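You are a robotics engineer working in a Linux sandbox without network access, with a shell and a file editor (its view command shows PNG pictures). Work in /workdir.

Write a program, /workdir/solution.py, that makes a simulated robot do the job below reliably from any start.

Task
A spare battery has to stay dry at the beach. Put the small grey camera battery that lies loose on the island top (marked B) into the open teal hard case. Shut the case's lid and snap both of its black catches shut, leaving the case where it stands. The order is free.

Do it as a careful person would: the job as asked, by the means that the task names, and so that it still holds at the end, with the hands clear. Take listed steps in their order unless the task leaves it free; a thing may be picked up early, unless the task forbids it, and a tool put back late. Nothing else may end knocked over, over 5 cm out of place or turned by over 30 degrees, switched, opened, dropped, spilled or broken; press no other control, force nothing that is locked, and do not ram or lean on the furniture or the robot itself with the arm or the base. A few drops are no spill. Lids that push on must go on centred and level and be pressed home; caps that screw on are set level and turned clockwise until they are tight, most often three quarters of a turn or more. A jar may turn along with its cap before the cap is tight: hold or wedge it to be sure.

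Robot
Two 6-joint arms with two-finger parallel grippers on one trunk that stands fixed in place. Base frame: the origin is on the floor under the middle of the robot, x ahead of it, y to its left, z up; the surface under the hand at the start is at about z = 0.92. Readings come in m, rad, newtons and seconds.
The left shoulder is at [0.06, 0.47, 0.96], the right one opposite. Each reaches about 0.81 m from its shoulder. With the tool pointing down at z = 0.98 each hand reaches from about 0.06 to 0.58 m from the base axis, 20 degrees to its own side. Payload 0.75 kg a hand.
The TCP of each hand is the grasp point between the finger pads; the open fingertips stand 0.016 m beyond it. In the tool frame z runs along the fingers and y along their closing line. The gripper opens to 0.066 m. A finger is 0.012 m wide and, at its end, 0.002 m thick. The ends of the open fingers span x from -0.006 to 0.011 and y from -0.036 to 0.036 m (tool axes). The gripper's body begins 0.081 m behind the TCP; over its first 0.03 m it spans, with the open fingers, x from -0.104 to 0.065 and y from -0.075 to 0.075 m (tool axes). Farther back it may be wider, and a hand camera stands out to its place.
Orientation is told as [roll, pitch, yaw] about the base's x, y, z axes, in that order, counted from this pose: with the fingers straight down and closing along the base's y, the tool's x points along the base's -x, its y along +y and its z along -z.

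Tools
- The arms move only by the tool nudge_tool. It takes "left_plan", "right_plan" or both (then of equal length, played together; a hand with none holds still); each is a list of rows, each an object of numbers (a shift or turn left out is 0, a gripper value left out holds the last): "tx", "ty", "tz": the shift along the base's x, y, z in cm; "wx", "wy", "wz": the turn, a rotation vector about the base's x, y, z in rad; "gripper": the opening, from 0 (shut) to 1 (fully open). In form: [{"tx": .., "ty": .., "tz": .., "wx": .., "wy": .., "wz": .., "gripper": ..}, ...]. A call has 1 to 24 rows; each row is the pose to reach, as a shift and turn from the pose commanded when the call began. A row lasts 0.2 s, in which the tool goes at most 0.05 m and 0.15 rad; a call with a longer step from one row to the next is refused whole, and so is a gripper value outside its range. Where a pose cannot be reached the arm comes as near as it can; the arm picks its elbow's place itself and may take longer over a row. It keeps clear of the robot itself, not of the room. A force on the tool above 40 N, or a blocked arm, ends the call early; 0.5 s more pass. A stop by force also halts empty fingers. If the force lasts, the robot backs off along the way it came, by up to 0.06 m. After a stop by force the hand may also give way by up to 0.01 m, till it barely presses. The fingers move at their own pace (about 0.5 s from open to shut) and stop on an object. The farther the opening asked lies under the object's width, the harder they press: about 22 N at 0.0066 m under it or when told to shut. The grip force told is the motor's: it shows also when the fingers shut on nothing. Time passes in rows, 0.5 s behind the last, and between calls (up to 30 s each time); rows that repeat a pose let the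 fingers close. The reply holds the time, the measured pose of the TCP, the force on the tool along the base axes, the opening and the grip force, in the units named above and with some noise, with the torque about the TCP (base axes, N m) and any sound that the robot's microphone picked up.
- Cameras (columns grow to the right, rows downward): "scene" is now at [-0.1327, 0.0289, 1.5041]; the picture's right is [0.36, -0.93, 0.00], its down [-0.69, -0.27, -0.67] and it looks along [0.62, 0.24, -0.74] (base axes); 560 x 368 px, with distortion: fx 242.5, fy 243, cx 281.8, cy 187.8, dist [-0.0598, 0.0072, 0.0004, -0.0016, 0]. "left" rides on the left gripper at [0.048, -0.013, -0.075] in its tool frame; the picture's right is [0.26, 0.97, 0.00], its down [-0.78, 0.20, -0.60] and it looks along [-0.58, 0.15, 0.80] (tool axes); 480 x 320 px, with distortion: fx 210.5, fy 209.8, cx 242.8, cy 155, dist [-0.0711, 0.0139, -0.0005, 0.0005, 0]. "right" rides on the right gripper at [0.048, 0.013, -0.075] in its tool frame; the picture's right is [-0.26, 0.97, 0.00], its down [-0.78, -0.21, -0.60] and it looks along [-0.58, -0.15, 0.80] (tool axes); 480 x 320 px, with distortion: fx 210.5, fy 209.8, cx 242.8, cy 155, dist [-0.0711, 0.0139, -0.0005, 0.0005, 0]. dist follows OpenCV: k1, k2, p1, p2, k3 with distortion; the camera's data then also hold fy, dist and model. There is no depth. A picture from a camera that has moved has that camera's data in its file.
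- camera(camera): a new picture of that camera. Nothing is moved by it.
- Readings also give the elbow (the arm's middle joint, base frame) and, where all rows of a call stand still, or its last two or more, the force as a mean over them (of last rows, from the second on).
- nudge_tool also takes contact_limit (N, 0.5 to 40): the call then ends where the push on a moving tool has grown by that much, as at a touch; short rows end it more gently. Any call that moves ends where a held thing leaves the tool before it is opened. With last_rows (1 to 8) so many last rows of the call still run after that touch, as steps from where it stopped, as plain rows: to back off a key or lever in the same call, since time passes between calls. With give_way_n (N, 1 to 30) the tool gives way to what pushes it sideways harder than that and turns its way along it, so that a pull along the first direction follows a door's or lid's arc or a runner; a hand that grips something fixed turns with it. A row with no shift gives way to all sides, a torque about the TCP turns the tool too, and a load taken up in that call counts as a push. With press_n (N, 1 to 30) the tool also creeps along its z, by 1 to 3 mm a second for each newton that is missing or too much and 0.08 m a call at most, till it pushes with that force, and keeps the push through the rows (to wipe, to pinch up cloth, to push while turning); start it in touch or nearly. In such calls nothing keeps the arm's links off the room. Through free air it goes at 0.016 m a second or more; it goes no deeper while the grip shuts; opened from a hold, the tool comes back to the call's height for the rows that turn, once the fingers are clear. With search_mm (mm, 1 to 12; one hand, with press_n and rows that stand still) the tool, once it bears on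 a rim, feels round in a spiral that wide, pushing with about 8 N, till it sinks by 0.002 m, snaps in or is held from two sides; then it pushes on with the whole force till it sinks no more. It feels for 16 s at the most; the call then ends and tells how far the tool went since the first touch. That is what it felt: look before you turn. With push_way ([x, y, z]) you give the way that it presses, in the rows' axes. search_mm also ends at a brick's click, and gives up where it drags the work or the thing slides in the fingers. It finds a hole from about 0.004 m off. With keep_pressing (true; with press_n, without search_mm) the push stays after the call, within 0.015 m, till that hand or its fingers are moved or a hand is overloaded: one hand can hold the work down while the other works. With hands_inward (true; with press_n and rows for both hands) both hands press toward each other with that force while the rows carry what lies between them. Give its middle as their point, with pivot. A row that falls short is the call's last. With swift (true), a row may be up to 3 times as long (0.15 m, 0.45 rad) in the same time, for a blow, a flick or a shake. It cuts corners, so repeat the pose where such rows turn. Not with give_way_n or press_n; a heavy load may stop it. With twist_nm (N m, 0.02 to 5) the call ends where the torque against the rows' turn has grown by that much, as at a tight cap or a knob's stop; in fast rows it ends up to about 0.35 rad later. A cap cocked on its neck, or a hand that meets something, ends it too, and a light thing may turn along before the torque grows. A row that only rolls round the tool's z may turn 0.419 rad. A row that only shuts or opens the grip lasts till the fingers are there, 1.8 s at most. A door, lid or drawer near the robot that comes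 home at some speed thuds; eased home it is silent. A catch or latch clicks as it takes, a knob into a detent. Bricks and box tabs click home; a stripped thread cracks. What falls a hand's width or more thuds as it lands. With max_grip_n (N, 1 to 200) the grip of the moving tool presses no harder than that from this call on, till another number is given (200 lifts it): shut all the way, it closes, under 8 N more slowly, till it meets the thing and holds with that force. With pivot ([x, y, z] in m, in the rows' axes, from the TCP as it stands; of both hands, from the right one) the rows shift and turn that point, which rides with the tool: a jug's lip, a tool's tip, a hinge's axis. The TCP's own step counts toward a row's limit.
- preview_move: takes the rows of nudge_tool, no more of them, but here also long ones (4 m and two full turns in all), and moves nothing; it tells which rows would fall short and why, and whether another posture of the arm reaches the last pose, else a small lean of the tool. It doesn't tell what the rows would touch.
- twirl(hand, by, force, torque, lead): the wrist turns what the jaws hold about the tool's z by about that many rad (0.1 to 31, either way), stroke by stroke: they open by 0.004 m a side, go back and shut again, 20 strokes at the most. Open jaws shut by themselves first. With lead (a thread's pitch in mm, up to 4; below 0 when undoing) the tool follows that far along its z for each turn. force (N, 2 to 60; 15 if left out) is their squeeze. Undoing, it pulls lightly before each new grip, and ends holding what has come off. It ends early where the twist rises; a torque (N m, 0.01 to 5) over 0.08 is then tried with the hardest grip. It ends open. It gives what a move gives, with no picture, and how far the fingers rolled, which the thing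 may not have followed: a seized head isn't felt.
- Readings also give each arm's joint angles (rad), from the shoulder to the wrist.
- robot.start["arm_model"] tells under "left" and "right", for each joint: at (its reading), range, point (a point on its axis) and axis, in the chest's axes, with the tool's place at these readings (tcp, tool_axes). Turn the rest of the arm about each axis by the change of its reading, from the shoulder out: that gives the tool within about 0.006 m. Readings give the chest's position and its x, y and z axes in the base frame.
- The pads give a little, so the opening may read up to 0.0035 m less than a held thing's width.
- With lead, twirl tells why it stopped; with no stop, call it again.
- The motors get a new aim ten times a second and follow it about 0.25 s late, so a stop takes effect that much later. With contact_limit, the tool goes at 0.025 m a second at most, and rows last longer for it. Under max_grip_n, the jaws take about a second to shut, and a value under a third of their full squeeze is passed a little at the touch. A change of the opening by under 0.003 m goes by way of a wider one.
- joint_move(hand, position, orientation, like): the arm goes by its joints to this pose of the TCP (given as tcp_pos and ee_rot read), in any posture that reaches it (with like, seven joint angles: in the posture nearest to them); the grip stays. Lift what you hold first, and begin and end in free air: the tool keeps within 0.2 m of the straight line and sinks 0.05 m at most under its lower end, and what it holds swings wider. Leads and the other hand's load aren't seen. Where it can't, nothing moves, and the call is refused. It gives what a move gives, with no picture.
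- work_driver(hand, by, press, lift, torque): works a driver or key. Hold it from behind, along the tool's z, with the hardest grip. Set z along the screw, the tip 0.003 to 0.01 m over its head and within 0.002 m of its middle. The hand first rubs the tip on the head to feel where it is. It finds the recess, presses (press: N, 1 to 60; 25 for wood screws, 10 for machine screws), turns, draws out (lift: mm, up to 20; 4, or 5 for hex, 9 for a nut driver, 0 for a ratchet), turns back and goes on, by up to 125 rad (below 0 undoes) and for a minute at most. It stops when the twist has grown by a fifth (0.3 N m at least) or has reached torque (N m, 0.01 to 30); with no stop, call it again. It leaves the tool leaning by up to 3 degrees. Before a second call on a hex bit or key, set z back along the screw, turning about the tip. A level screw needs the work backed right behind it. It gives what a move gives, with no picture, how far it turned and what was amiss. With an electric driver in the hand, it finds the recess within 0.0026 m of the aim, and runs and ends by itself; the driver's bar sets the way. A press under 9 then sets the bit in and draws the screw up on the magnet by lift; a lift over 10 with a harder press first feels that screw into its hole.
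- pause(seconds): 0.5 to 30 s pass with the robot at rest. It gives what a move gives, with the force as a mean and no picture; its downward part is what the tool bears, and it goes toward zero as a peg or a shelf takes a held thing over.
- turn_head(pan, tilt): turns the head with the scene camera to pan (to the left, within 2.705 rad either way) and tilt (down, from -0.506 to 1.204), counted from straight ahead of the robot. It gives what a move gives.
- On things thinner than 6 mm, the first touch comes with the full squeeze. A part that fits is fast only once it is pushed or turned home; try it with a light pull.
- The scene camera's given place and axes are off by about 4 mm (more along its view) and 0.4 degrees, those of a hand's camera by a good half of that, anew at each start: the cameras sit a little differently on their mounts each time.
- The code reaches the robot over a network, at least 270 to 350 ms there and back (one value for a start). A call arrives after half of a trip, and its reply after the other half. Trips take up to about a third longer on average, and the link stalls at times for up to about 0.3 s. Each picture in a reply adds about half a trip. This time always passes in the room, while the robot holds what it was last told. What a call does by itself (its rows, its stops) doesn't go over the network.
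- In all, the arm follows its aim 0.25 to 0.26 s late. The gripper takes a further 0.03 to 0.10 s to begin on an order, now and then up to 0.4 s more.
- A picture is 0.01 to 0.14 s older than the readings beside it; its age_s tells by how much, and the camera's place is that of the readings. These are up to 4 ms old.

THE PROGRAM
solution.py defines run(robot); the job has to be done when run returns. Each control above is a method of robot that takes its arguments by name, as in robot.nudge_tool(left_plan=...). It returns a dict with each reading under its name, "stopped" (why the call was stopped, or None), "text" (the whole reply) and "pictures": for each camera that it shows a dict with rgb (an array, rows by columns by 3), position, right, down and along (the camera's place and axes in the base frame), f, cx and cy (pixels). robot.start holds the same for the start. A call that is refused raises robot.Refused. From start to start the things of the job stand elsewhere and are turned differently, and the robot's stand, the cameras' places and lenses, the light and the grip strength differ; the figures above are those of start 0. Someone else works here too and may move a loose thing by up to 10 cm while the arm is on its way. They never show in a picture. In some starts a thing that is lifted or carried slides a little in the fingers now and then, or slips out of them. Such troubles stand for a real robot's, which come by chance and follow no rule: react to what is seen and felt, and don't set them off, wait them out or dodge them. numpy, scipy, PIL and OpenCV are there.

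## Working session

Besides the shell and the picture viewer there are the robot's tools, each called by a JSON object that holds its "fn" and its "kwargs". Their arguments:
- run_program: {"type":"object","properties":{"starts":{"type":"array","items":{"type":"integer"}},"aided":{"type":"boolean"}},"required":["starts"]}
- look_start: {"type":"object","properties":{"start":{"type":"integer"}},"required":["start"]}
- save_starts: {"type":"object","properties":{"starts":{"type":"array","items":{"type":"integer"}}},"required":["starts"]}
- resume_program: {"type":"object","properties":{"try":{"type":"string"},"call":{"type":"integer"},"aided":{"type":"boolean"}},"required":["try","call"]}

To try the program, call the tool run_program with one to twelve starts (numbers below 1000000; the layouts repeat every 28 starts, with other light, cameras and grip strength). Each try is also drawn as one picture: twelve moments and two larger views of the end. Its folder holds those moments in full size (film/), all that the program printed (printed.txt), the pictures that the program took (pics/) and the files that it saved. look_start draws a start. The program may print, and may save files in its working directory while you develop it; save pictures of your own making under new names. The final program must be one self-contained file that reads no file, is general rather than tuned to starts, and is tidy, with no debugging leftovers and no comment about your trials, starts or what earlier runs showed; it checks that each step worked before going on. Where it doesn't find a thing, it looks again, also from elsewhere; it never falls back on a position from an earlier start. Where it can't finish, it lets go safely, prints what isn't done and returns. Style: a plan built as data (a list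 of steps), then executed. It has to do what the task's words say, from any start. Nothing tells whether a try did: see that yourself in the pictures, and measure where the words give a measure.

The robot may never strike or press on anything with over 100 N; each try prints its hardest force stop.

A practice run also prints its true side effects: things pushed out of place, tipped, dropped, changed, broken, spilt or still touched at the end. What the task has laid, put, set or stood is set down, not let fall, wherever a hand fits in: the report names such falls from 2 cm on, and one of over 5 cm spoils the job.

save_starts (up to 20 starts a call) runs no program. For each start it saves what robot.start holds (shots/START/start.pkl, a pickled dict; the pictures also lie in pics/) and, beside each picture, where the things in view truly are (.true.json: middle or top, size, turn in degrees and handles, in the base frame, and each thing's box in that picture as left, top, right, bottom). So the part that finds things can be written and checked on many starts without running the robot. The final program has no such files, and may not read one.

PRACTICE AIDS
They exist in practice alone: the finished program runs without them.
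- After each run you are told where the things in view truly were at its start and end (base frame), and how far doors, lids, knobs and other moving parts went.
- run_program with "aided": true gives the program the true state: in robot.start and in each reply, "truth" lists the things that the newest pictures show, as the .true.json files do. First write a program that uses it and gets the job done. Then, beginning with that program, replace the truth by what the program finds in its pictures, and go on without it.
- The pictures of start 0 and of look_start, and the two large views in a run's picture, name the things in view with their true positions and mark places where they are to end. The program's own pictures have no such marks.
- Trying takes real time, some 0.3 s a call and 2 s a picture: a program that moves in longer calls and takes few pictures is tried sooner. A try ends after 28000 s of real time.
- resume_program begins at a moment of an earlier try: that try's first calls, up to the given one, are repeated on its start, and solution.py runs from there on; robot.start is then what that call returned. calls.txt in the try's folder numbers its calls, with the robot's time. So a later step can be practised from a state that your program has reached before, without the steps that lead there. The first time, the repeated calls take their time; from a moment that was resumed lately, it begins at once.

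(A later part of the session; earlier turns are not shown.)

```bash
cd /workdir && cat dev/src/c_vision.py
```

```text
# ---------------------------------------------------------------------------- pictures

class Picture:
    """A camera's picture, freed of distortion, with the pose that the camera was said to have."""

    def __init__(self, data):
        height, width = data["rgb"].shape[:2]
        lens = np.array([[data["f"], 0, data["cx"]], [0, data.get("fy", data["f"]), data["cy"]],
                         [0, 0, 1]])
        self.f, self.middle = 0.96 * data["f"], np.array([data["cx"], data["cy"]])
        pinhole = np.array([[self.f, 0, data["cx"]], [0, self.f, data["cy"]], [0, 0, 1]])
        maps = cv2.initUndistortRectifyMap(lens, np.array(data.get("dist", np.zeros(5)), float),
                                           None, pinhole, (width, height), cv2.CV_32FC1)
        self.rgb = cv2.remap(np.ascontiguousarray(data["rgb"]), *maps, cv2.INTER_CUBIC,
                             borderMode=cv2.BORDER_REPLICATE).astype(np.float32)
        self.clear = ((maps[0] > 1) & (maps[0] < width - 2)
                      & (maps[1] > 1) & (maps[1] < height - 2))
        axes = np.array([data["right"], data["down"], data["along"]]).T
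        self.pose = pose_of(Rotation.from_matrix(axes).as_matrix(), data["position"])

        red, green, blue = np.moveaxis(self.rgb, -1, 0)
        self.grey = (red + green + blue) / 3
        total = 3 * self.grey + 30
        self.cyan = np.minimum(green, blue) - red
        self.cool = (blue - red) / total
        self.blue = np.minimum(blue - green, blue - red) / total
        self.teal = (self.cyan / total > 0.03) & (self.blue < 0.02 + 0.3 * self.cyan / total)

    def project(self, points, pose=None):
        """Pixels of points, as seen from the camera's pose or from the given ones."""
        local = apply(inverse(self.pose if pose is None else pose), points)
        return self.middle + self.f * local[..., :2] / np.maximum(local[..., 2:], 1e-3)

    def rays(self, pixels):
        local = np.c_[(np.atleast_2d(pixels) - self.middle) / self.f, np.ones(np.size(pixels) // 2)]
        return local @ self.pose[:3, :3].T

    def on_level(self, pixels, height):
        """Where the rays through pixels meet a level plane."""
        rays = self.rays(pixels)
        reach = (height - self.pose[2, 3]) / np.minimum(rays[:, 2:], -1e-3)
        return self.pose[:3, 3] + reach * rays

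    def shape_of(self, points):
        """Mask of the convex solid with these corners."""
        mask = np.zeros(self.grey.shape, np.uint8)
        corners = np.clip(self.project(points), -4000, 4000)
        cv2.fillConvexPoly(mask, cv2.convexHull(np.round(corners * 8).astype(np.int32)), 1, shift=3)
        return mask > 0

    def hide(self, points, pixels=3):
        """Leave out what lies behind the convex solid with these corners."""
        self.clear &= ~ndimage.binary_dilation(self.shape_of(points), iterations=pixels)

    def shows(self, pixels):
        return sample(self.clear.astype(np.float32), pixels, "constant") > 0.99


def sample(image, pixels, mode="nearest"):
    return ndimage.map_coordinates(image, [pixels[..., 1], pixels[..., 0]], order=1, mode=mode)


def find_edges(image, pixels, normals, reach):
    """The steepest fall of the image along each normal: its offset in pixels, and its size."""
    steps = np.arange(-reach - 1, reach + 1.01, 0.5)
    profile = sample(image, pixels[:, None] + steps[:, None] * normals[:, None])
    fall = profile[:, :-4] - profile[:, 4:]
    peak = (fall * (1 - 0.4 * np.abs(steps[2:-2]) / reach)).argmax(axis=1)
    inner = np.clip(peak, 1, fall.shape[1] - 2)
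    before, top, after = (fall[np.arange(len(fall)), inner + k] for k in (-1, 0, 1))
    fine = np.clip(0.25 * (before - after) / np.minimum(before - 2 * top + after, -1e-6), -.5, .5)
    return steps[inner + 2] + fine, np.where(peak == inner, top, 0.0)


def solve(misfit, values, prior, spread, noise):
    """Values that make the misfits small without straying from a prior, and their covariance."""
    errors, change, weight_of_prior = misfit(values), np.zeros(len(values)), inverse(spread)
    slopes = np.stack([(misfit(values + step) - errors) / 1e-5
                       for step in 1e-5 * np.eye(len(values))], axis=1)
    for _ in range(8):
        weights = min(1.0, 40 / len(errors)) / (noise ** 2 + (errors + slopes @ change) ** 2)
        covariance = inverse(weight_of_prior + slopes.T @ (weights[:, None] * slopes))
        change = -covariance @ (slopes.T @ (weights * errors) + weight_of_prior @ (values - prior))
    return values + change, covariance


def moved(values):
    """Pose of a small shift (first three values) and turn (last three)."""
    return pose_of(Rotation.from_rotvec(values[3:]).as_matrix(), values[:3])


def camera_on_hand(pictures, nominal):
    """Where a hand camera really sits, from the edges of the open fingers in its pictures."""
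    along = np.linspace(0.1, 0.9, 12)[:, None]
    dots, ways, inward = [], [], []
    for side in (1, -1):
        chain = np.array([(-0.0153, 0.0033, -0.03), (-0.0013, 0, 0.0157), (0.0088, 0, 0.0157),
                          (0.0088, 0.001, 0.0157), (0.0185, 0.0192, -0.03)])
        chain = (chain + [0, FULL_OPENING / 2, 0]) * [1, side, 1]
        for a, b in zip(chain[[0, 1, 3]], chain[[1, 2, 4]]):
            dots.append(a + along * (b - a))
            ways.append(np.tile(unit(b - a), (len(along), 1)))
            inward.append(np.tile(chain.mean(axis=0), (len(along), 1)))
    dots, ways, inward = np.vstack(dots), np.vstack(ways), np.vstack(inward)
    lens, dark = pictures[0], -np.mean([np.log(p.grey + 10) for p in pictures], axis=0)
    values, spread = np.zeros(6), np.diag(np.r_[0.002, 0.002, 0.003, 0.002, 0.002, 0.003] ** 2)
    for reach in (16, 10, 6, 4, 3, 2):
        camera = nominal @ moved(values)
        pixels = lens.project(dots, camera)
        normals = unit(lens.project(dots + 1e-4 * ways, camera) - pixels)[:, ::-1] * [1, -1]
        normals *= np.sign(np.sum(normals * (pixels - lens.project(inward, camera)), 1))[:, None]
        offset, fall = find_edges(dark, pixels, normals, reach)
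        seen, found = fall > 0.1, pixels + offset[:, None] * normals
        if seen.mean() < 0.5:
            return nominal
        values, _ = solve(lambda v: np.sum((lens.project(dots, nominal @ moved(v)) - found)
                                           * normals, axis=1)[seen],
                          values, np.zeros(6), spread, reach / 6)
    return nominal @ moved(values)


# ---------------------------------------------------------------------------- seeing the case

DOT_LINK = np.concatenate([[piece.link] * len(piece.dots) for piece in CASE_PIECES])
DOTS = np.vstack([piece.dots for piece in CASE_PIECES])
DOT_WAYS = np.vstack([piece.ways for piece in CASE_PIECES])


def case_dots(case, which, nudge=0.0):
    links = np.array(case.links())[DOT_LINK[which]]
    local = DOTS[which] + nudge * DOT_WAYS[which]
    return np.einsum("nij,nj->ni", links[:, :3, :3], local) + links[:, :3, 3]


def cast(case, eye, rays):
    """Colour and distance of what each ray meets first on the case."""
    links = case.links()
    reach = np.array([piece.first_hit(apply(inverse(links[piece.link]), [eye])[0],
                                      rays @ links[piece.link][:3, :3]) for piece in CASE_PIECES])
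    colours = np.array([piece.colour for piece in CASE_PIECES])[reach.argmin(axis=0)]
    return np.where(np.isfinite(reach.min(axis=0)), colours, NOTHING), reach.min(axis=0)


class Outline:
    """The dots of the case's model at which a picture should change colour."""

    def __init__(self, picture, case, links=(TRAY, LID) + CATCHES):
        which, eye = np.flatnonzero(np.isin(DOT_LINK, links)), picture.pose[:3, 3]
        which = which[picture.shows(picture.project(case_dots(case, which)))]
        dots, ahead = case_dots(case, which), case_dots(case, which, 1e-4)
        distance, rays = np.linalg.norm(dots - eye, axis=1), unit(dots - eye)
        across = unit(np.cross(rays, ahead - dots))
        sides = [cast(case, eye, rays + across * pixels / picture.f)
                 for pixels in (0.02, -0.02, 1.5, -1.5)]
        (one, reach_one), (other, reach_other), (far_one, _), (far_other, _) = sides
        keep = ((one != other) & (one == far_one) & (other == far_other)
                & (np.abs(np.minimum(reach_one, reach_other) - distance) < 0.0015))
        self.is_teal = ((one == TEAL) | (other == TEAL))[keep]
        outward = np.where(other[keep] == np.where(self.is_teal, TEAL, BLACK), 1, -1)
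        self.picture, self.which, self.pixels = picture, which[keep], picture.project(dots[keep])
        normals = unit(picture.project(ahead[keep]) - self.pixels)[:, ::-1] * [1, -1]
        sideways = picture.project((dots + 1e-4 * across)[keep]) - self.pixels
        self.normals = normals * (outward * np.sign(np.sum(normals * sideways, axis=1)))[:, None]

    def match(self, reach):
        """How far off the picture's edges lie from the dots, and at which dots there is one."""
        teal = find_edges(self.picture.cyan, self.pixels, self.normals, reach)
        black = find_edges(-self.picture.grey, self.pixels, self.normals, reach)
        found = np.where(self.is_teal, teal[1] > 4, black[1] > 8)
        return np.where(self.is_teal, teal[0], black[0]), found

    def agreement(self):
        offset, found = self.match(3)
        return found & (np.abs(offset) < 1.3)


def teal_shape(picture, case):
    """Mask of where the case should look teal."""
    tray, lid = case.links()[:2]
    mask = picture.shape_of(apply(lid, CASE_PIECES[1].corners))
    if apply(inverse(lid), [picture.pose[:3, 3]])[0, Z] < 0:
        mask &= ~picture.shape_of(apply(lid, CASE_PIECES[2].corners))
    return (mask | picture.shape_of(apply(tray, CASE_PIECES[0].corners))) & picture.clear


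def overlap(mask, other):
    return np.count_nonzero(mask & other) / max(1, np.count_nonzero(mask | other))


def teal_patch(picture):
    """The largest patch of teal that lies over the part of the table within reach."""
    labels, count = ndimage.label(ndimage.binary_dilation(picture.teal, iterations=3))
    best = np.zeros_like(picture.teal)
    for label in 1 + np.argsort(-np.bincount(labels.ravel(), minlength=count + 1)[1:])[:6]:
        patch = picture.teal & picture.clear & (labels == label)
        if patch.sum() > max(150, best.sum()):
            x, y, _ = picture.on_level(np.argwhere(patch).mean(axis=0)[::-1], TABLE + 0.05)[0]
            if 0.1 < x < 0.95 and abs(y) < 0.65:
                best = patch
    return best


def rough_cases(picture, headings, lid_angles, catch_angles):
    """Stands of the case, best first, at which its model covers the picture's teal patch."""
    patch = teal_patch(picture)
    if not patch.any():
        return []
    middle = picture.on_level(np.argwhere(patch).mean(axis=0)[::-1], TABLE + 0.05)[0, :2]
    scored = []
    for heading, lid in product(headings, lid_angles):
        case = Case(np.r_[middle, heading, lid, catch_angles])
        for _ in range(2):
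            drawn = cv2.moments(teal_shape(picture, case).astype(np.uint8), True)
            pixel = np.array([drawn["m10"], drawn["m01"]]) / max(drawn["m00"], 1)
            case.values[:2] += middle - picture.on_level(pixel, TABLE + 0.05)[0, :2]
        scored.append((overlap(teal_shape(picture, case), patch), case))
    return [case for _, case in sorted(scored, key=lambda pair: -pair[0])]


def teal_offset(picture, case, reach):
    """The shift in pixels that lays the case's model best on the picture's teal."""
    seen = np.where(picture.clear, picture.teal - 0.5, 0).astype(np.float32)
    drawn = teal_shape(picture, case).astype(np.float32)
    score = cv2.matchTemplate(np.pad(seen, reach), drawn, cv2.TM_CCORR)
    rows, columns = np.indices(score.shape) - reach
    score -= 0.05 * drawn.sum() * (rows ** 2 + columns ** 2) / reach ** 2
    return np.array(cv2.minMaxLoc(score)[3], float) - reach


def fit_case(picture, prior, spread, reaches):
    """Fit the case's six values, and the later ones that place the camera, to a picture.

    Returns the share of the outline that the picture bears out, the values and their covariance.
    """
    values, covariance = prior, spread
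    for count, reach in enumerate(reaches):
        picture.pose = picture.pose_at(values)
        case = Case(values[:6])
        outline = Outline(picture, case)
        offset, found = outline.match(reach)
        if count == 0:
            offset, found = outline.normals @ teal_offset(picture, case, reach), outline.is_teal
        elif reach > 3:
            found &= outline.is_teal
        if found.sum() < 25:
            return 0.0, prior, spread
        which, normals = outline.which[found], outline.normals[found]
        edges = outline.pixels[found] + offset[found, None] * normals

        def misfit(v):
            pixels = picture.project(case_dots(Case(v[:6]), which), picture.pose_at(v))
            return np.sum((pixels - edges) * normals, axis=1)

        values, covariance = solve(misfit, values, prior, spread, max(0.4, reach / 6))
    picture.pose = picture.pose_at(values)
    outline = Outline(picture, Case(values[:6]))
    if outline.is_teal.sum() < 20:
        return 0.0, prior, spread
    agreement = outline.agreement()
    return max(agreement.mean(), agreement[outline.is_teal].mean()), values, covariance


def catch_angle(picture, case, link):
    """The angle at which a catch's outline agrees best with the picture; None if it is hidden."""
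    angles = degrees_from(0, 80, 2.5)
    agreements = [Outline(picture, case.with_angle(link, angle), [link]).agreement()
                  for angle in angles]
    best = np.argmax([np.sum(agreement - 0.4) for agreement in agreements])
    return angles[best] if agreements[best].sum() >= 8 else None


# ---------------------------------------------------------------------------- seeing the battery

@cache
def label_pattern(blur):
    """Points on and around the battery's top, with how blue and how bright each should look."""
    y, x = np.mgrid[-28:28.1:0.5, -36:36.1:0.5]

    def patch(x0, x1, y0, y1):
        return 1.0 * ((x >= x0) & (x <= x1) & (y >= y0) & (y <= y1))

    letter = patch(-25, -17.5, -4, 5)
    cool = 0.3 * patch(-25, 25, -17, 17) + 0.7 * patch(-25, -16, -17, 17) - 0.5 * letter
    bright = (letter + 0.6 * patch(-13, 19, 8, 12.5) + 0.35 * patch(-13, 22, -0.5, 2.3)
              + 0.35 * patch(-13, 20, -9.5, -6.7))
    step = max(2, int(1.5e3 * blur))
    cool, bright = (ndimage.gaussian_filter(image, 2e3 * blur)[::step, ::step].ravel()
                    for image in (cool, bright))
    points = 1e-3 * np.stack([x, y, 0 * x], axis=-1)[::step, ::step].reshape(-1, 3)
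    return points, cool, bright


def likeness(seen, pattern, trend):
    """Correlation of sampled values with a pattern, after a smooth trend is taken from both."""
    basis = np.linalg.qr(trend)[0]
    seen, pattern = (values - values @ basis @ basis.T for values in (seen, pattern))
    return unit(seen) @ unit(pattern)


def label_score(picture, spot):
    """A function that tells how well the picture shows the label at poses near a spot."""
    blur = max(0.0009, np.linalg.norm(spot - picture.pose[:3, 3]) / picture.f)
    points, cool, bright = label_pattern(round(blur, 4))
    face = (np.abs(points[:, X]) < 0.0235) & (np.abs(points[:, Y]) < 0.0155)
    plane = np.c_[np.ones(len(points)), points[:, :2]]

    def score(poses):
        pixels = picture.project(apply(poses, points))
        return (0.6 * likeness(sample(picture.cool, pixels), cool, plane[:, :1])
                + 0.4 * likeness(sample(picture.grey, pixels[..., face, :]), bright[face],
                                 plane[face]))
    return score


def find_label(picture, wanted, level, free_level):
    """Pose of the battery's top face, by its label, and how well it matches (1 at best).

    Only places for which wanted(point) holds are tried. With free_level the face's height is
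    taken from the label's size in the picture.
    """
    blue = ndimage.gaussian_filter(picture.blue, 1.0)
    peaks = ((blue == ndimage.maximum_filter(blue, 7)) & picture.clear
             & (blue > ndimage.uniform_filter(blue, 31) + 0.02))
    pixels = np.argwhere(peaks)[np.argsort(-blue[peaks])][:, ::-1]
    spots = [spot for spot in picture.on_level(pixels, level) if wanted(spot)]
    heading, aside = grid(degrees_from(0, 350, 10), np.linspace(-0.012, 0.012, 7))
    guesses, found = [], [(None, 0.0)]
    for spot in spots[:10 if free_level else 30]:
        score = label_score(picture, spot)
        poses = shift(*spot) @ spin(Z, heading) @ shift(0.0205, aside)
        scores = score(poses)
        guesses.append((scores.max(), poses[scores.argmax()], score))
    for _, guess, score in sorted(guesses, key=lambda guess: -guess[0])[:3]:
        ray = unit(guess[:3, 3] - picture.pose[:3, 3])

        def top(x, y, turn, depth=0.0):
            return shift(*(ray * depth / 3e2)) @ guess @ shift(x / 1e3, y / 1e3) @ spin(Z, turn / 30)

        simplex = 2 * np.eye(4 + free_level, 3 + free_level, -1)
        result = minimize(lambda v: 0.002 * np.sum(v[3:] ** 2) - score(top(*v)), simplex[0],
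                          method="Nelder-Mead",
                          options={"initial_simplex": simplex, "xatol": 0.05, "fatol": 1e-4})
        found.append((top(*result.x), -result.fun))
    return max(found, key=lambda pair: pair[1])


def shows_in_tray(picture, case):
    """Whether something of the battery's size that is not teal shows inside the tray."""
    mouth = picture.shape_of(apply(case.pose, ring(-0.055, 0.055, -0.09, 0.09, 0.05)))
    lid = case.links()[LID]
    if apply(inverse(lid), [picture.pose[:3, 3]])[0, Z] > 0:
        mouth &= ~picture.shape_of(apply(lid, CASE_PIECES[1].corners))
    labels = ndimage.label(ndimage.binary_opening(mouth & picture.clear & ~picture.teal))[0]
    largest = np.bincount(labels.ravel(), minlength=2)[1:].max()
    area = largest * (apart(picture.pose, case.pose) / picture.f) ** 2
    return 0.3 < area / (BATTERY_SIZE[X] * BATTERY_SIZE[Y]) < 3


def bare_spots(picture, battery):
    """Places on the table that look like the top round the battery, with room on all sides."""
    cell = 0.005
    x, y = np.mgrid[0.15:0.8:cell, -0.45:0.45:cell]
    points = np.stack([x, y, np.full_like(x, TABLE)], axis=-1)
    pixels = picture.project(points.reshape(-1, 3)).reshape(x.shape + (2,))
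    red, green, blue = (sample(picture.rgb[..., k], pixels) for k in range(3))
    total, distance = red + green + blue + 30, np.hypot(x - battery[X], y - battery[Y])
    bare = picture.shows(pixels)
    around = bare & (distance > 0.06) & (distance < 0.15)
    for look, tolerance in (((red - green) / total, 0.07), (np.log(total), 0.6)):
        bare = bare & (np.abs(look - np.median(look[around])) < tolerance)
    labels = ndimage.label(ndimage.binary_opening(bare | (distance < 0.06), iterations=2))[0]
    room = cell * ndimage.distance_transform_edt(labels == labels.flat[distance.argmin()])
    return points[::4, ::4][room[::4, ::4] > 0.04]
```

```bash
cd /workdir && cat dev/src/d_planning.py dev/src/e_arm.py
```

```text
# ---------------------------------------------------------------------------- choosing moves

@dataclass
class Path:
    """Tool poses for one arm, in the frame of the thing they are meant for."""
    arm: object = None
    poses: np.ndarray = None
    opening: float = 0.0
    cost: float = np.inf


def best_of(paths):
    return min([Path(), *paths], key=lambda path: path.cost)


def strain(joints):
    """Cost of postures along the last axis but one: a stretched arm, a joint at its limit."""
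    room = np.minimum(joints - JOINT_LOW, JOINT_HIGH - joints).min(axis=(-1, -2))
    jump = np.abs(np.diff(joints, axis=-2)).max(axis=(-1, -2), initial=0)
    stretch = np.maximum(1.0 - joints[..., 2].min(axis=-1), 0) / 0.25
    cost = stretch ** 2 + 0.05 * np.abs(joints[..., 0, 3] + joints[..., 0, 5])
    return np.where((room > 0.1) & (jump < 0.8), cost, np.inf)


def gap(points, boxes):
    """Least distance between each set of points and any of the boxes."""
    return np.min([box_distance(points, *box).min(axis=-1) for box in boxes], axis=0)


def body_gap(arm, joints, boxes):
    """Clearance of the arm and of the hand behind its fingers from the boxes and the table."""
    palm = apply(tool_pose(arm.shoulder, joints), arm.palm)
    balls, boxes = arm_balls(arm.shoulder, joints), boxes + [TABLE_BOX]
    return np.minimum(gap(palm, boxes), gap(balls, boxes) - ARM_RADIUS)


def tightness(clearance, least, ample):
    """Cost of a clearance: nothing when ample, growing as it shrinks, endless under the least."""
    cost = 3 * (np.maximum(ample - clearance, 0) / (ample - least)) ** 2
    return np.where(clearance < least, np.inf, cost)


def rate(arm, poses, costs, fingers, obstacles, only_best=True):
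    """Add reach and clearance to the costs of candidate paths (candidates, stages, 4, 4).

    obstacles holds for each stage the boxes that the fingers and that the body must miss.
    A path costs more where the arm has begun one before, so that a new try goes another way.
    With only_best, candidates that cannot be the best are left at an endless cost.
    """
    joints = joint_angles(arm.shoulder, poses)
    costs = costs + strain(joints) + sum(
        np.exp(-np.sum((joints[:, 0] - posture) ** 2, axis=-1) / 0.06) for posture in arm.tried)
    order, totals = np.argsort(costs)[:np.isfinite(costs).sum()], np.full(len(costs), np.inf)
    for start in range(0, len(order), 60):
        some = order[start:start + 60]
        if only_best and costs[some[0]] >= totals.min():
            break
        crowding = np.zeros(len(some))
        for stage, (for_fingers, for_body) in reversed(list(enumerate(obstacles))):
            crowding = np.maximum(crowding, tightness(
                body_gap(arm, joints[some, stage], for_body), 0.008, 0.035) + tightness(
                gap(apply(poses[some, stage], fingers), for_fingers), 0.003, 0.016))
            some, crowding = some[np.isfinite(crowding)], crowding[np.isfinite(crowding)]
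        totals[some] = costs[some] + crowding
    return totals


def choose(arm, frame, poses, costs, opening, obstacles, load=np.zeros((0, 3))):
    fingers = np.vstack([finger_points(opening), load])
    totals = rate(arm, frame @ poses, costs, fingers, obstacles)
    return Path(arm, poses[totals.argmin()], opening, totals.min())


def stages(*poses):
    return np.stack(poses, axis=-3)


def backed_off(poses, back, up=0.0):
    return shift(z=up) @ poses @ shift(z=-back)


def look_down(arm, point, boxes):
    """The hand's camera sees a point of the table past the fingertips."""
    heading, lean, distance = grid(degrees_from(-90, 90, 15), degrees_from(0, 50, 10), [0.2, 0.28])
    poses = stages(leaning(heading, lean) @ shift(0.2 * distance, 0, -distance))
    return choose(arm, shift(*point), poses, 2 * lean ** 2, FULL_OPENING, [(boxes, boxes)])


def all_grasps():
    """Tool poses in the battery's frame that grip it, their costs and the widths gripped."""
    turn, lean = grid(np.radians([0, 20, 90, 160, 180, 200, 270, 340]), degrees_from(-50, 50, 10))
    lengthwise = np.abs(np.sin(turn)) > 0.9
    poses = leaning(turn, lean) @ shift(*-TIP) @ shift(z=0.006)
    costs = 1.5 * lengthwise + 2 * np.sin(2 * turn) ** 2 + np.where(lean > 0, 1.5, 1) * lean ** 2
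    return poses, costs, np.where(lengthwise, BATTERY_SIZE[X], BATTERY_SIZE[Y])


GRASPS, GRASP_COSTS, GRASP_WIDTHS = all_grasps()


def pick_up(grasps):
    """Stages of a grasp: two looks at the battery on the way down, then the grip."""
    return stages(backed_off(grasps, 0.06, 0.05), backed_off(grasps, 0.015, 0.025), grasps)


def rate_pick_ups(arm, case, batteries, which):
    """Costs of the given grasps (columns) on the battery in each of the given poses (rows)."""
    poses = (batteries[:, None, None] @ pick_up(GRASPS[which])).reshape(-1, 3, 4, 4)
    costs = rate(arm, poses, np.tile(GRASP_COSTS[which], len(batteries)),
                 finger_points(FULL_OPENING), [(case.boxes(), case.boxes())] * 3, only_best=False)
    return costs.reshape(len(batteries), -1)


def put_down(arm, case, grasp, frame, places, costs, height):
    """The best way to lower the gripped battery onto one of the places, from a height."""
    index, tilt = grid(range(len(places)), degrees_from(-30, 30, 15))
    hinge = GRASPS[grasp, :3, Y]
    tipped = np.tile(np.eye(4), (len(tilt), 1, 1))
    tipped[:, :3, :3] = Rotation.from_rotvec(np.outer(tilt, hinge)).as_matrix()
    lowest = apply(tipped, BATTERY_POINTS)[..., Z].min(axis=1)
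    tools = places[index.astype(int)] @ shift(z=-lowest) @ tipped @ GRASPS[grasp]
    poses = stages(*(shift(z=part * height) @ tools for part in (1, 0.5, 0)))
    return choose(arm, frame, poses, costs[index.astype(int)] + 6 * tilt ** 2,
                  min(GRASP_WIDTHS[grasp] + 0.016, FULL_OPENING),
                  [(case.boxes(), case.boxes())] * 3, apply(inverse(GRASPS[grasp]), BATTERY_POINTS))


def into_tray(arm, case, grasp):
    x, y, heading = grid([-0.02, 0, 0.02], np.arange(-0.06, 0.061, 0.03), degrees_from(0, 345, 15))
    places = shift(x, y, TRAY_FLOOR) @ spin(Z, heading)
    return put_down(arm, case, grasp, case.pose, places, 3 * np.hypot(x, y), 0.07)


def table_places(spots):
    index, heading = grid(range(len(spots)), degrees_from(0, 345, 15))
    return shift(*spots[index.astype(int)].T) @ spin(Z, heading)


def onto_table(arm, case, grasp, places, costs):
    return put_down(arm, case, grasp, np.eye(4), places, costs, 0.03)


def handover_costs(arm, case, places):
    """For each place on the table, what it costs this arm to bring the battery on from there."""
    which = np.flatnonzero(GRASPS[:, Y, Y] > 0.99)
    onward = [into_tray(arm, case, grasp).cost for grasp in which]
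    batteries = places @ shift(z=BATTERY_SIZE[Z] / 2)
    costs = (rate_pick_ups(arm, case, batteries, which) + onward).min(axis=1).reshape(-1, 2, 12)
    return np.tile(costs.min(axis=1), 2).ravel()


def battery_trip(arms, case, battery, spots):
    """The best grasp and the way on from it: into the tray, or to where the other arm reaches.

    Returns the grasp's number, the path that puts the battery down, and whether into the tray.
    """
    everything = np.arange(len(GRASPS))
    pick_costs = {arm: rate_pick_ups(arm, case, battery[None], everything)[0] for arm in arms}
    best, best_cost = (None, Path(), False), np.inf
    for to_tray, extra in ((True, 0), (False, 2.5)):
        for arm, other in (arms, arms[::-1]):
            costs = pick_costs[arm] + extra
            if costs.min() >= best_cost or not (to_tray or len(spots)):
                continue
            if not to_tray:
                places = table_places(spots)
                onward = (handover_costs(other, case, places)
                          + 3 * np.linalg.norm(places[:, :3, 3] - battery[:3, 3], axis=1))
            for grasp in np.argsort(costs)[:24]:
                if costs[grasp] >= best_cost:
                    break
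                path = (into_tray(arm, case, grasp) if to_tray
                        else onto_table(arm, case, grasp, places, onward))
                if costs[grasp] + path.cost < best_cost:
                    best, best_cost = (grasp, path, to_tray), costs[grasp] + path.cost
    return best


def lid_sweep(arm, case, by_edge):
    """Shut fingers carry the lid round its hinge until it drops.

    They push on its back or, by_edge, reach over from the front and draw it along by its top edge.
    """
    lid = case.angle(LID)
    last = max(lid - radians(50), radians(7))
    if by_edge:
        y, heading, lean, roll = grid([-0.085, 0.085], degrees_from(150, 210, 10),
                                      degrees_from(40, 70, 5), [0, pi])
        axes, costs = leaning(heading, lean, roll), 2 + lean ** 2
        upward = axes[:, :3, X] * np.sign(axes[:, Z, X, None])
        offset, radius = 0.022 * axes[:, :3, Z] + 0.005 * upward, LID_LENGTH
        angles = np.linspace(lid + radians(5), last, 6)
    else:
        y, heading, lean, roll = grid([-0.07, -0.035, 0, 0.035, 0.07], degrees_from(0, 345, 15),
                                      np.radians([0, 20, 35, 50, 65, 80]), degrees_from(0, 270, 90))
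        axes, offset, radius = leaning(heading, lean, roll), np.zeros(3), 0.105
        against = np.maximum(-axes[:, :3, Z] @ [np.sin(lid), 0, -np.cos(lid)], 0)
        costs = 12 * against ** 2 + 0.5 * lean ** 2 + 5 * np.abs(y)
        angles = np.linspace(lid + radians(28), last, 6)
    hand = shift(y=y) @ shift(*offset.T) @ axes @ shift(*-TIP)
    sweep = [HINGE @ shift(radius * np.cos(a), 0, radius * np.sin(a)) @ hand for a in angles]
    ready = shift(z=0.03 * by_edge) @ sweep[0]
    tray = case.boxes(without=[LID])
    obstacles = [(case.boxes(), case.boxes())] * 2 + [
        (tray, tray + [box for lower in np.arange(min(lid, angle), 0, -0.3)
                       for box in case.with_angle(LID, lower).boxes((TRAY,) + CATCHES)[::2]])
        for angle in angles]
    poses = stages(backed_off(ready, 0.05, 0.02), ready, *sweep)
    return choose(arm, case.pose, poses, costs, 0.0, obstacles)


def catch_lift(arm, case, link, opening):
    """The lower of the open fingers slides under a catch from its side, and rises past it."""
    side, slant, lean, roll = grid([1, -1], degrees_from(-22.5, 45, 7.5), degrees_from(35, 55, 5),
                                   [pi / 2, -pi / 2])
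    axes = leaning(side * (pi / 2 + slant), lean, roll)
    lower_tip = TIP + np.outer(np.sign(-axes[:, Z, Y]), [0, opening / 2, 0])
    under = (shift(0.104 - 0.004 * np.sin(slant), CATCH_Y[link] + 0.002 * side, 0.008)
             @ axes @ shift(*-lower_tip.T))
    poses = stages(backed_off(under, 0.07, 0.03), backed_off(under, 0.04), under,
                   shift(z=0.03) @ under, shift(z=0.06) @ under)
    camera_faces_case = axes[:, X, X] > 0
    costs = 3 * (lean - radians(55)) ** 2 + slant ** 2 + 1.0 * ~camera_faces_case
    obstacles = [(case.boxes(), case.boxes())] * 2 + [(case.boxes([link]), case.boxes())] * 3
    return choose(arm, case.pose, poses, costs, opening, obstacles)


PINCH_WIDTHS = np.arange(FULL_OPENING, 0.025, -0.005)


def pinching(pose, width):
    """The tool's pose at a narrower opening, with the finger on the lid still in its place."""
    outward = np.sign(pose[..., X, Y])
    return pose @ shift(y=outward * (width - FULL_OPENING) / 2)


def catch_pinch(arm, case, link):
    """One fingertip stands on the lid while the other presses the raised catch home."""
    slant, dip, lean, roll = grid(degrees_from(-25, 25, 12.5), np.radians([16, 22, 30]),
                                  degrees_from(-45, 45, 7.5), [pi / 2, -pi / 2])
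    axes = spin(Z, slant) @ spin(Y, dip) @ spin(X, lean)
    y = CATCH_Y[link] - apply(axes, [[0.04, 0, 0.012]])[:, 0, Y]
    standing = (shift(0.048, y, LID_TOP + 0.005 * np.abs(np.sin(lean))) @ axes
                @ shift(x=FULL_OPENING / 2) @ FINGERS_DOWN @ spin(Z, roll) @ shift(*-TIP))
    poses = stages(backed_off(standing, 0.05, 0.04), backed_off(standing, 0.0, 0.02), standing)
    camera_below = np.maximum(-standing[:, Z, X], 0)
    costs = 6 * slant ** 2 + 3 * lean ** 2 + 10 * (dip - radians(19)) ** 2 + camera_below
    others = [box for other in CATCHES if other != link
              for box in case.boxes(without=(TRAY, LID, link))]
    return choose(arm, case.pose, poses, costs, FULL_OPENING, [(others, case.boxes())] * 3)


def route(arm, goal, boxes, fingers, loaded):
    """Joint angles that lead to a goal clear of the boxes; low over the table when loaded."""
    ends = np.array([arm.joints, goal])
    tools = tool_pose(arm.shoulder, ends)
    outward = unit((tools[:, :3, 3] - arm.shoulder) * [1, 1, 0])
    first, second, height = grid([0, 0.08, 0.16, 0.26], [0, 0.08, 0.16, 0.26],
                                 [0, 0.06, 0.09, 0.13, 0.18, 0.24, 0.3])
    corners = [np.tile(ends[0], (len(height), 1))]
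    for tool, way, inward in zip(tools, outward, (first, second)):
        rise = np.maximum(TABLE + height - tool[Z, 3], 0)
        corners.append(joint_angles(
            arm.shoulder, shift(-inward * way[X], -inward * way[Y], rise) @ tool))
    corners = np.stack(corners + [np.tile(goal, (len(height), 1))], axis=1)
    corners[:, 1:3] = np.clip(corners[:, 1:3], JOINT_LOW + 0.05, JOINT_HIGH - 0.05)
    joints = np.concatenate([np.linspace(corners[:, leg], corners[:, leg + 1], count, axis=1)[:, 1:]
                             for leg, count in enumerate((6, 15, 6))], axis=1)
    places = tool_pose(arm.shoulder, joints)[..., :3, 3]
    costs = (3 * np.linalg.norm(np.diff(places, axis=1), axis=-1).sum(axis=1)
             + 10 * loaded * (places[..., Z].max(axis=1) - TABLE))

    def clearance(postures):
        tips = apply(tool_pose(arm.shoulder, postures), fingers)
        table = tips[..., Z].min(axis=-1) - TABLE + 0.015
        return np.minimum(np.minimum(gap(tips, boxes), table), body_gap(arm, postures, boxes))

    least = min(clearance(ends).min() - 0.003, 0.015)
    best, best_cost = None, np.inf
    for index in np.argsort(costs):
        if costs[index] >= best_cost:
            break
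        cost = costs[index] + 2 * tightness(clearance(joints[index]), least, 0.045).mean()
        if cost < best_cost:
            best, best_cost = corners[index, 1:], cost
    if best is None:
        raise Setback("there is no clear way for the arm")
    return best


# ---------------------------------------------------------------------------- what is known

class Belief:
    """One Gaussian estimate of the things' places and of the errors in the robot's readings."""
    CASE, BATTERY, HEAD = np.arange(6), np.arange(6, 9), np.arange(9, 15)
    JOINTS = {"left": np.arange(15, 21), "right": np.arange(21, 27)}

    def __init__(self):
        joints = [0.012, 0.015, 0.02, 0.035, 0.035, 0.035]
        self.values = np.zeros(27)
        self.spread = np.diag(np.square([1.0] * 9 + [0.003] * 3 + [0.006] * 3 + joints * 2))

    def loosen(self, part, amounts):
        self.spread[part, part] += np.square(amounts)

    def replace(self, part, values, amounts):
        self.values[part] = values
        self.spread[part, :] = self.spread[:, part] = 0
        self.loosen(part, amounts)


# ---------------------------------------------------------------------------- moving an arm

DEAD_BAND = np.array([0.002, 0.013, 0.006, 0.002, 0.002, 0.002])
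PARKED = np.array([0.0, -0.45, 1.6, 0.0, 1.95, 0.0])


class Arm:
    """One arm. Its moves make up for the errors of its readings and for its joints' friction."""

    def __init__(self, robot, side, belief):
        start = robot.start
        self.robot, self.side, self.belief, self.part = robot, side, belief, Belief.JOINTS[side]
        self.shoulder = np.add(start["chest position"], start["arm_model"][side]["point"][1])
        self.read(start)
        self.command, self.asked, self.last_seen = self.read_pose, self.readings, self.readings
        self.sag, self.way = np.zeros(6), np.zeros(6)
        self.parked, self.grasp, self.tried = False, None, []
        self.nominal_mount = inverse(self.read_pose) @ Picture(start["pictures"][side]).pose
        self.mount, self.palm = self.nominal_mount, palm_points(self.nominal_mount)

    def read(self, reply):
        turn = Rotation.from_euler("xyz", reply[f"{self.side}_ee_rot"]).as_matrix()
        self.read_pose = pose_of(turn, reply[f"{self.side}_tcp_pos"]) @ FINGERS_DOWN
        self.readings = joint_angles(self.shoulder, self.read_pose)
        self.width = reply[f"{self.side}_grip_width"]
        self.squeeze = reply[f"{self.side}_grip_force"]
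        self.clicked = "click" in reply["text"]
        if self.width < 0.012:
            self.grasp = None

    @property
    def joints(self):
        return self.readings + self.belief.values[self.part]

    @property
    def pose(self):
        return tool_pose(self.shoulder, self.joints)

    @property
    def load(self):
        """The corners of the held battery in the tool frame; none if the hand is empty."""
        if self.grasp is None:
            return np.zeros((0, 3))
        return apply(inverse(GRASPS[self.grasp]), BATTERY_POINTS)

    def posture(self, pose):
        joints = joint_angles(self.shoulder, pose)
        if np.any((joints < JOINT_LOW) | (joints > JOINT_HIGH)):
            raise Setback(f"the {self.side} arm does not reach that far")
        return joints

    def send(self, poses, opening):
        """Command these tool poses, one a row."""
        for first in range(0, len(poses), 24):
            some, plan = np.array(poses[first:first + 24]), []
            for move, turn in zip(*difference(self.command, some)):
                plan.append(dict(zip(("tx", "ty", "tz", "wx", "wy", "wz"),
                                     np.r_[100 * move, turn].tolist())))
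                if opening is not None:
                    plan[-1]["gripper"] = float(np.clip(opening / FULL_OPENING, 0, 1))
            reply = self.robot.nudge_tool(**{f"{self.side}_plan": plan})
            self.read(reply)
            self.command, self.parked = some[-1], False
            if reply["stopped"] or "out of reach" in reply["text"]:
                self.command, self.asked = self.read_pose, self.readings
                raise Setback(reply["stopped"] or f"the {self.side} arm fell short")

    def rows_between(self, start, end, pace):
        move, turn = difference(*(tool_pose(self.shoulder, np.linspace(start, end, 9)[part])
                                  for part in (slice(8), slice(1, 9))))
        count = 8 * max(np.linalg.norm(move, axis=1).max() / pace,
                        np.linalg.norm(turn, axis=1).max() / 0.13)
        steps = np.linspace(start, end, int(count + 0.95) + 1)[1:]
        return list(tool_pose(self.shoulder, steps))

    def follow(self, postures, pace=0.04, opening=None, touching=False):
        """Go through postures, each leg straight in the joints, at most pace metres a row.

        A joint that turns back is first led across its dead band. Unless the hand is touching
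        something, what the joints fall short by is taken for sag and made up for from then on.
        """
        aim, rows = joint_angles(self.shoulder, self.command), []
        for posture in postures:
            wanted = posture - self.belief.values[self.part]
            change = wanted - self.asked
            self.way = np.where(np.abs(change) > 0.002, np.sign(change), self.way)
            lead = self.sag + self.way * DEAD_BAND
            rows += self.rows_between(aim, self.asked + lead, 0.04)
            rows += self.rows_between(self.asked + lead, wanted + lead, pace)
            aim, self.asked = wanted + lead, wanted
        self.send(rows or [self.command], opening)
        if not touching:
            self.sag = np.clip(self.sag + self.asked - self.readings, -0.05, 0.05)
            self.asked = self.readings

    def settle(self, pose):
        for _ in range(3):
            if apart(self.pose, pose) > 0.002:
                self.follow([self.posture(pose)], pace=0.015)

    def glide(self, pose, step=0.015, touching=False):
        """Go straight to a pose in short calls, each of which corrects the one before."""
        start, (move, turn) = self.pose, difference(self.pose, pose)
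        for part in np.linspace(0, 1, int(apart(start, pose) / step) + 2)[1:]:
            next_pose = pose_of(Rotation.from_rotvec(part * turn).as_matrix() @ start[:3, :3],
                                start[:3, 3] + part * move)
            self.follow([self.posture(next_pose)], step / 2, touching=touching and part == 1)
            if apart(self.pose, next_pose) > 0.02:
                raise Setback(f"something is in the way of the {self.side} hand")

    def grip(self, opening):
        self.send([self.command], opening)

    def go_to(self, goal, boxes, opening=None):
        """Travel clear of the boxes to a posture; from the parking place, swing round first."""
        if self.parked:
            self.follow([np.r_[goal[0], PARKED[1:]]], opening=opening)
        fingers = np.vstack([finger_points(max(self.width, opening or 0)), self.load])
        loaded = self.grasp is not None
        self.follow(route(self, goal, boxes, fingers, loaded), 0.025 if loaded else 0.04, opening)

    def park(self, boxes):
        if not self.parked:
            self.go_to(np.r_[self.joints[0], PARKED[1:]], boxes)
            self.follow([PARKED], opening=FULL_OPENING)
            self.parked = True
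```

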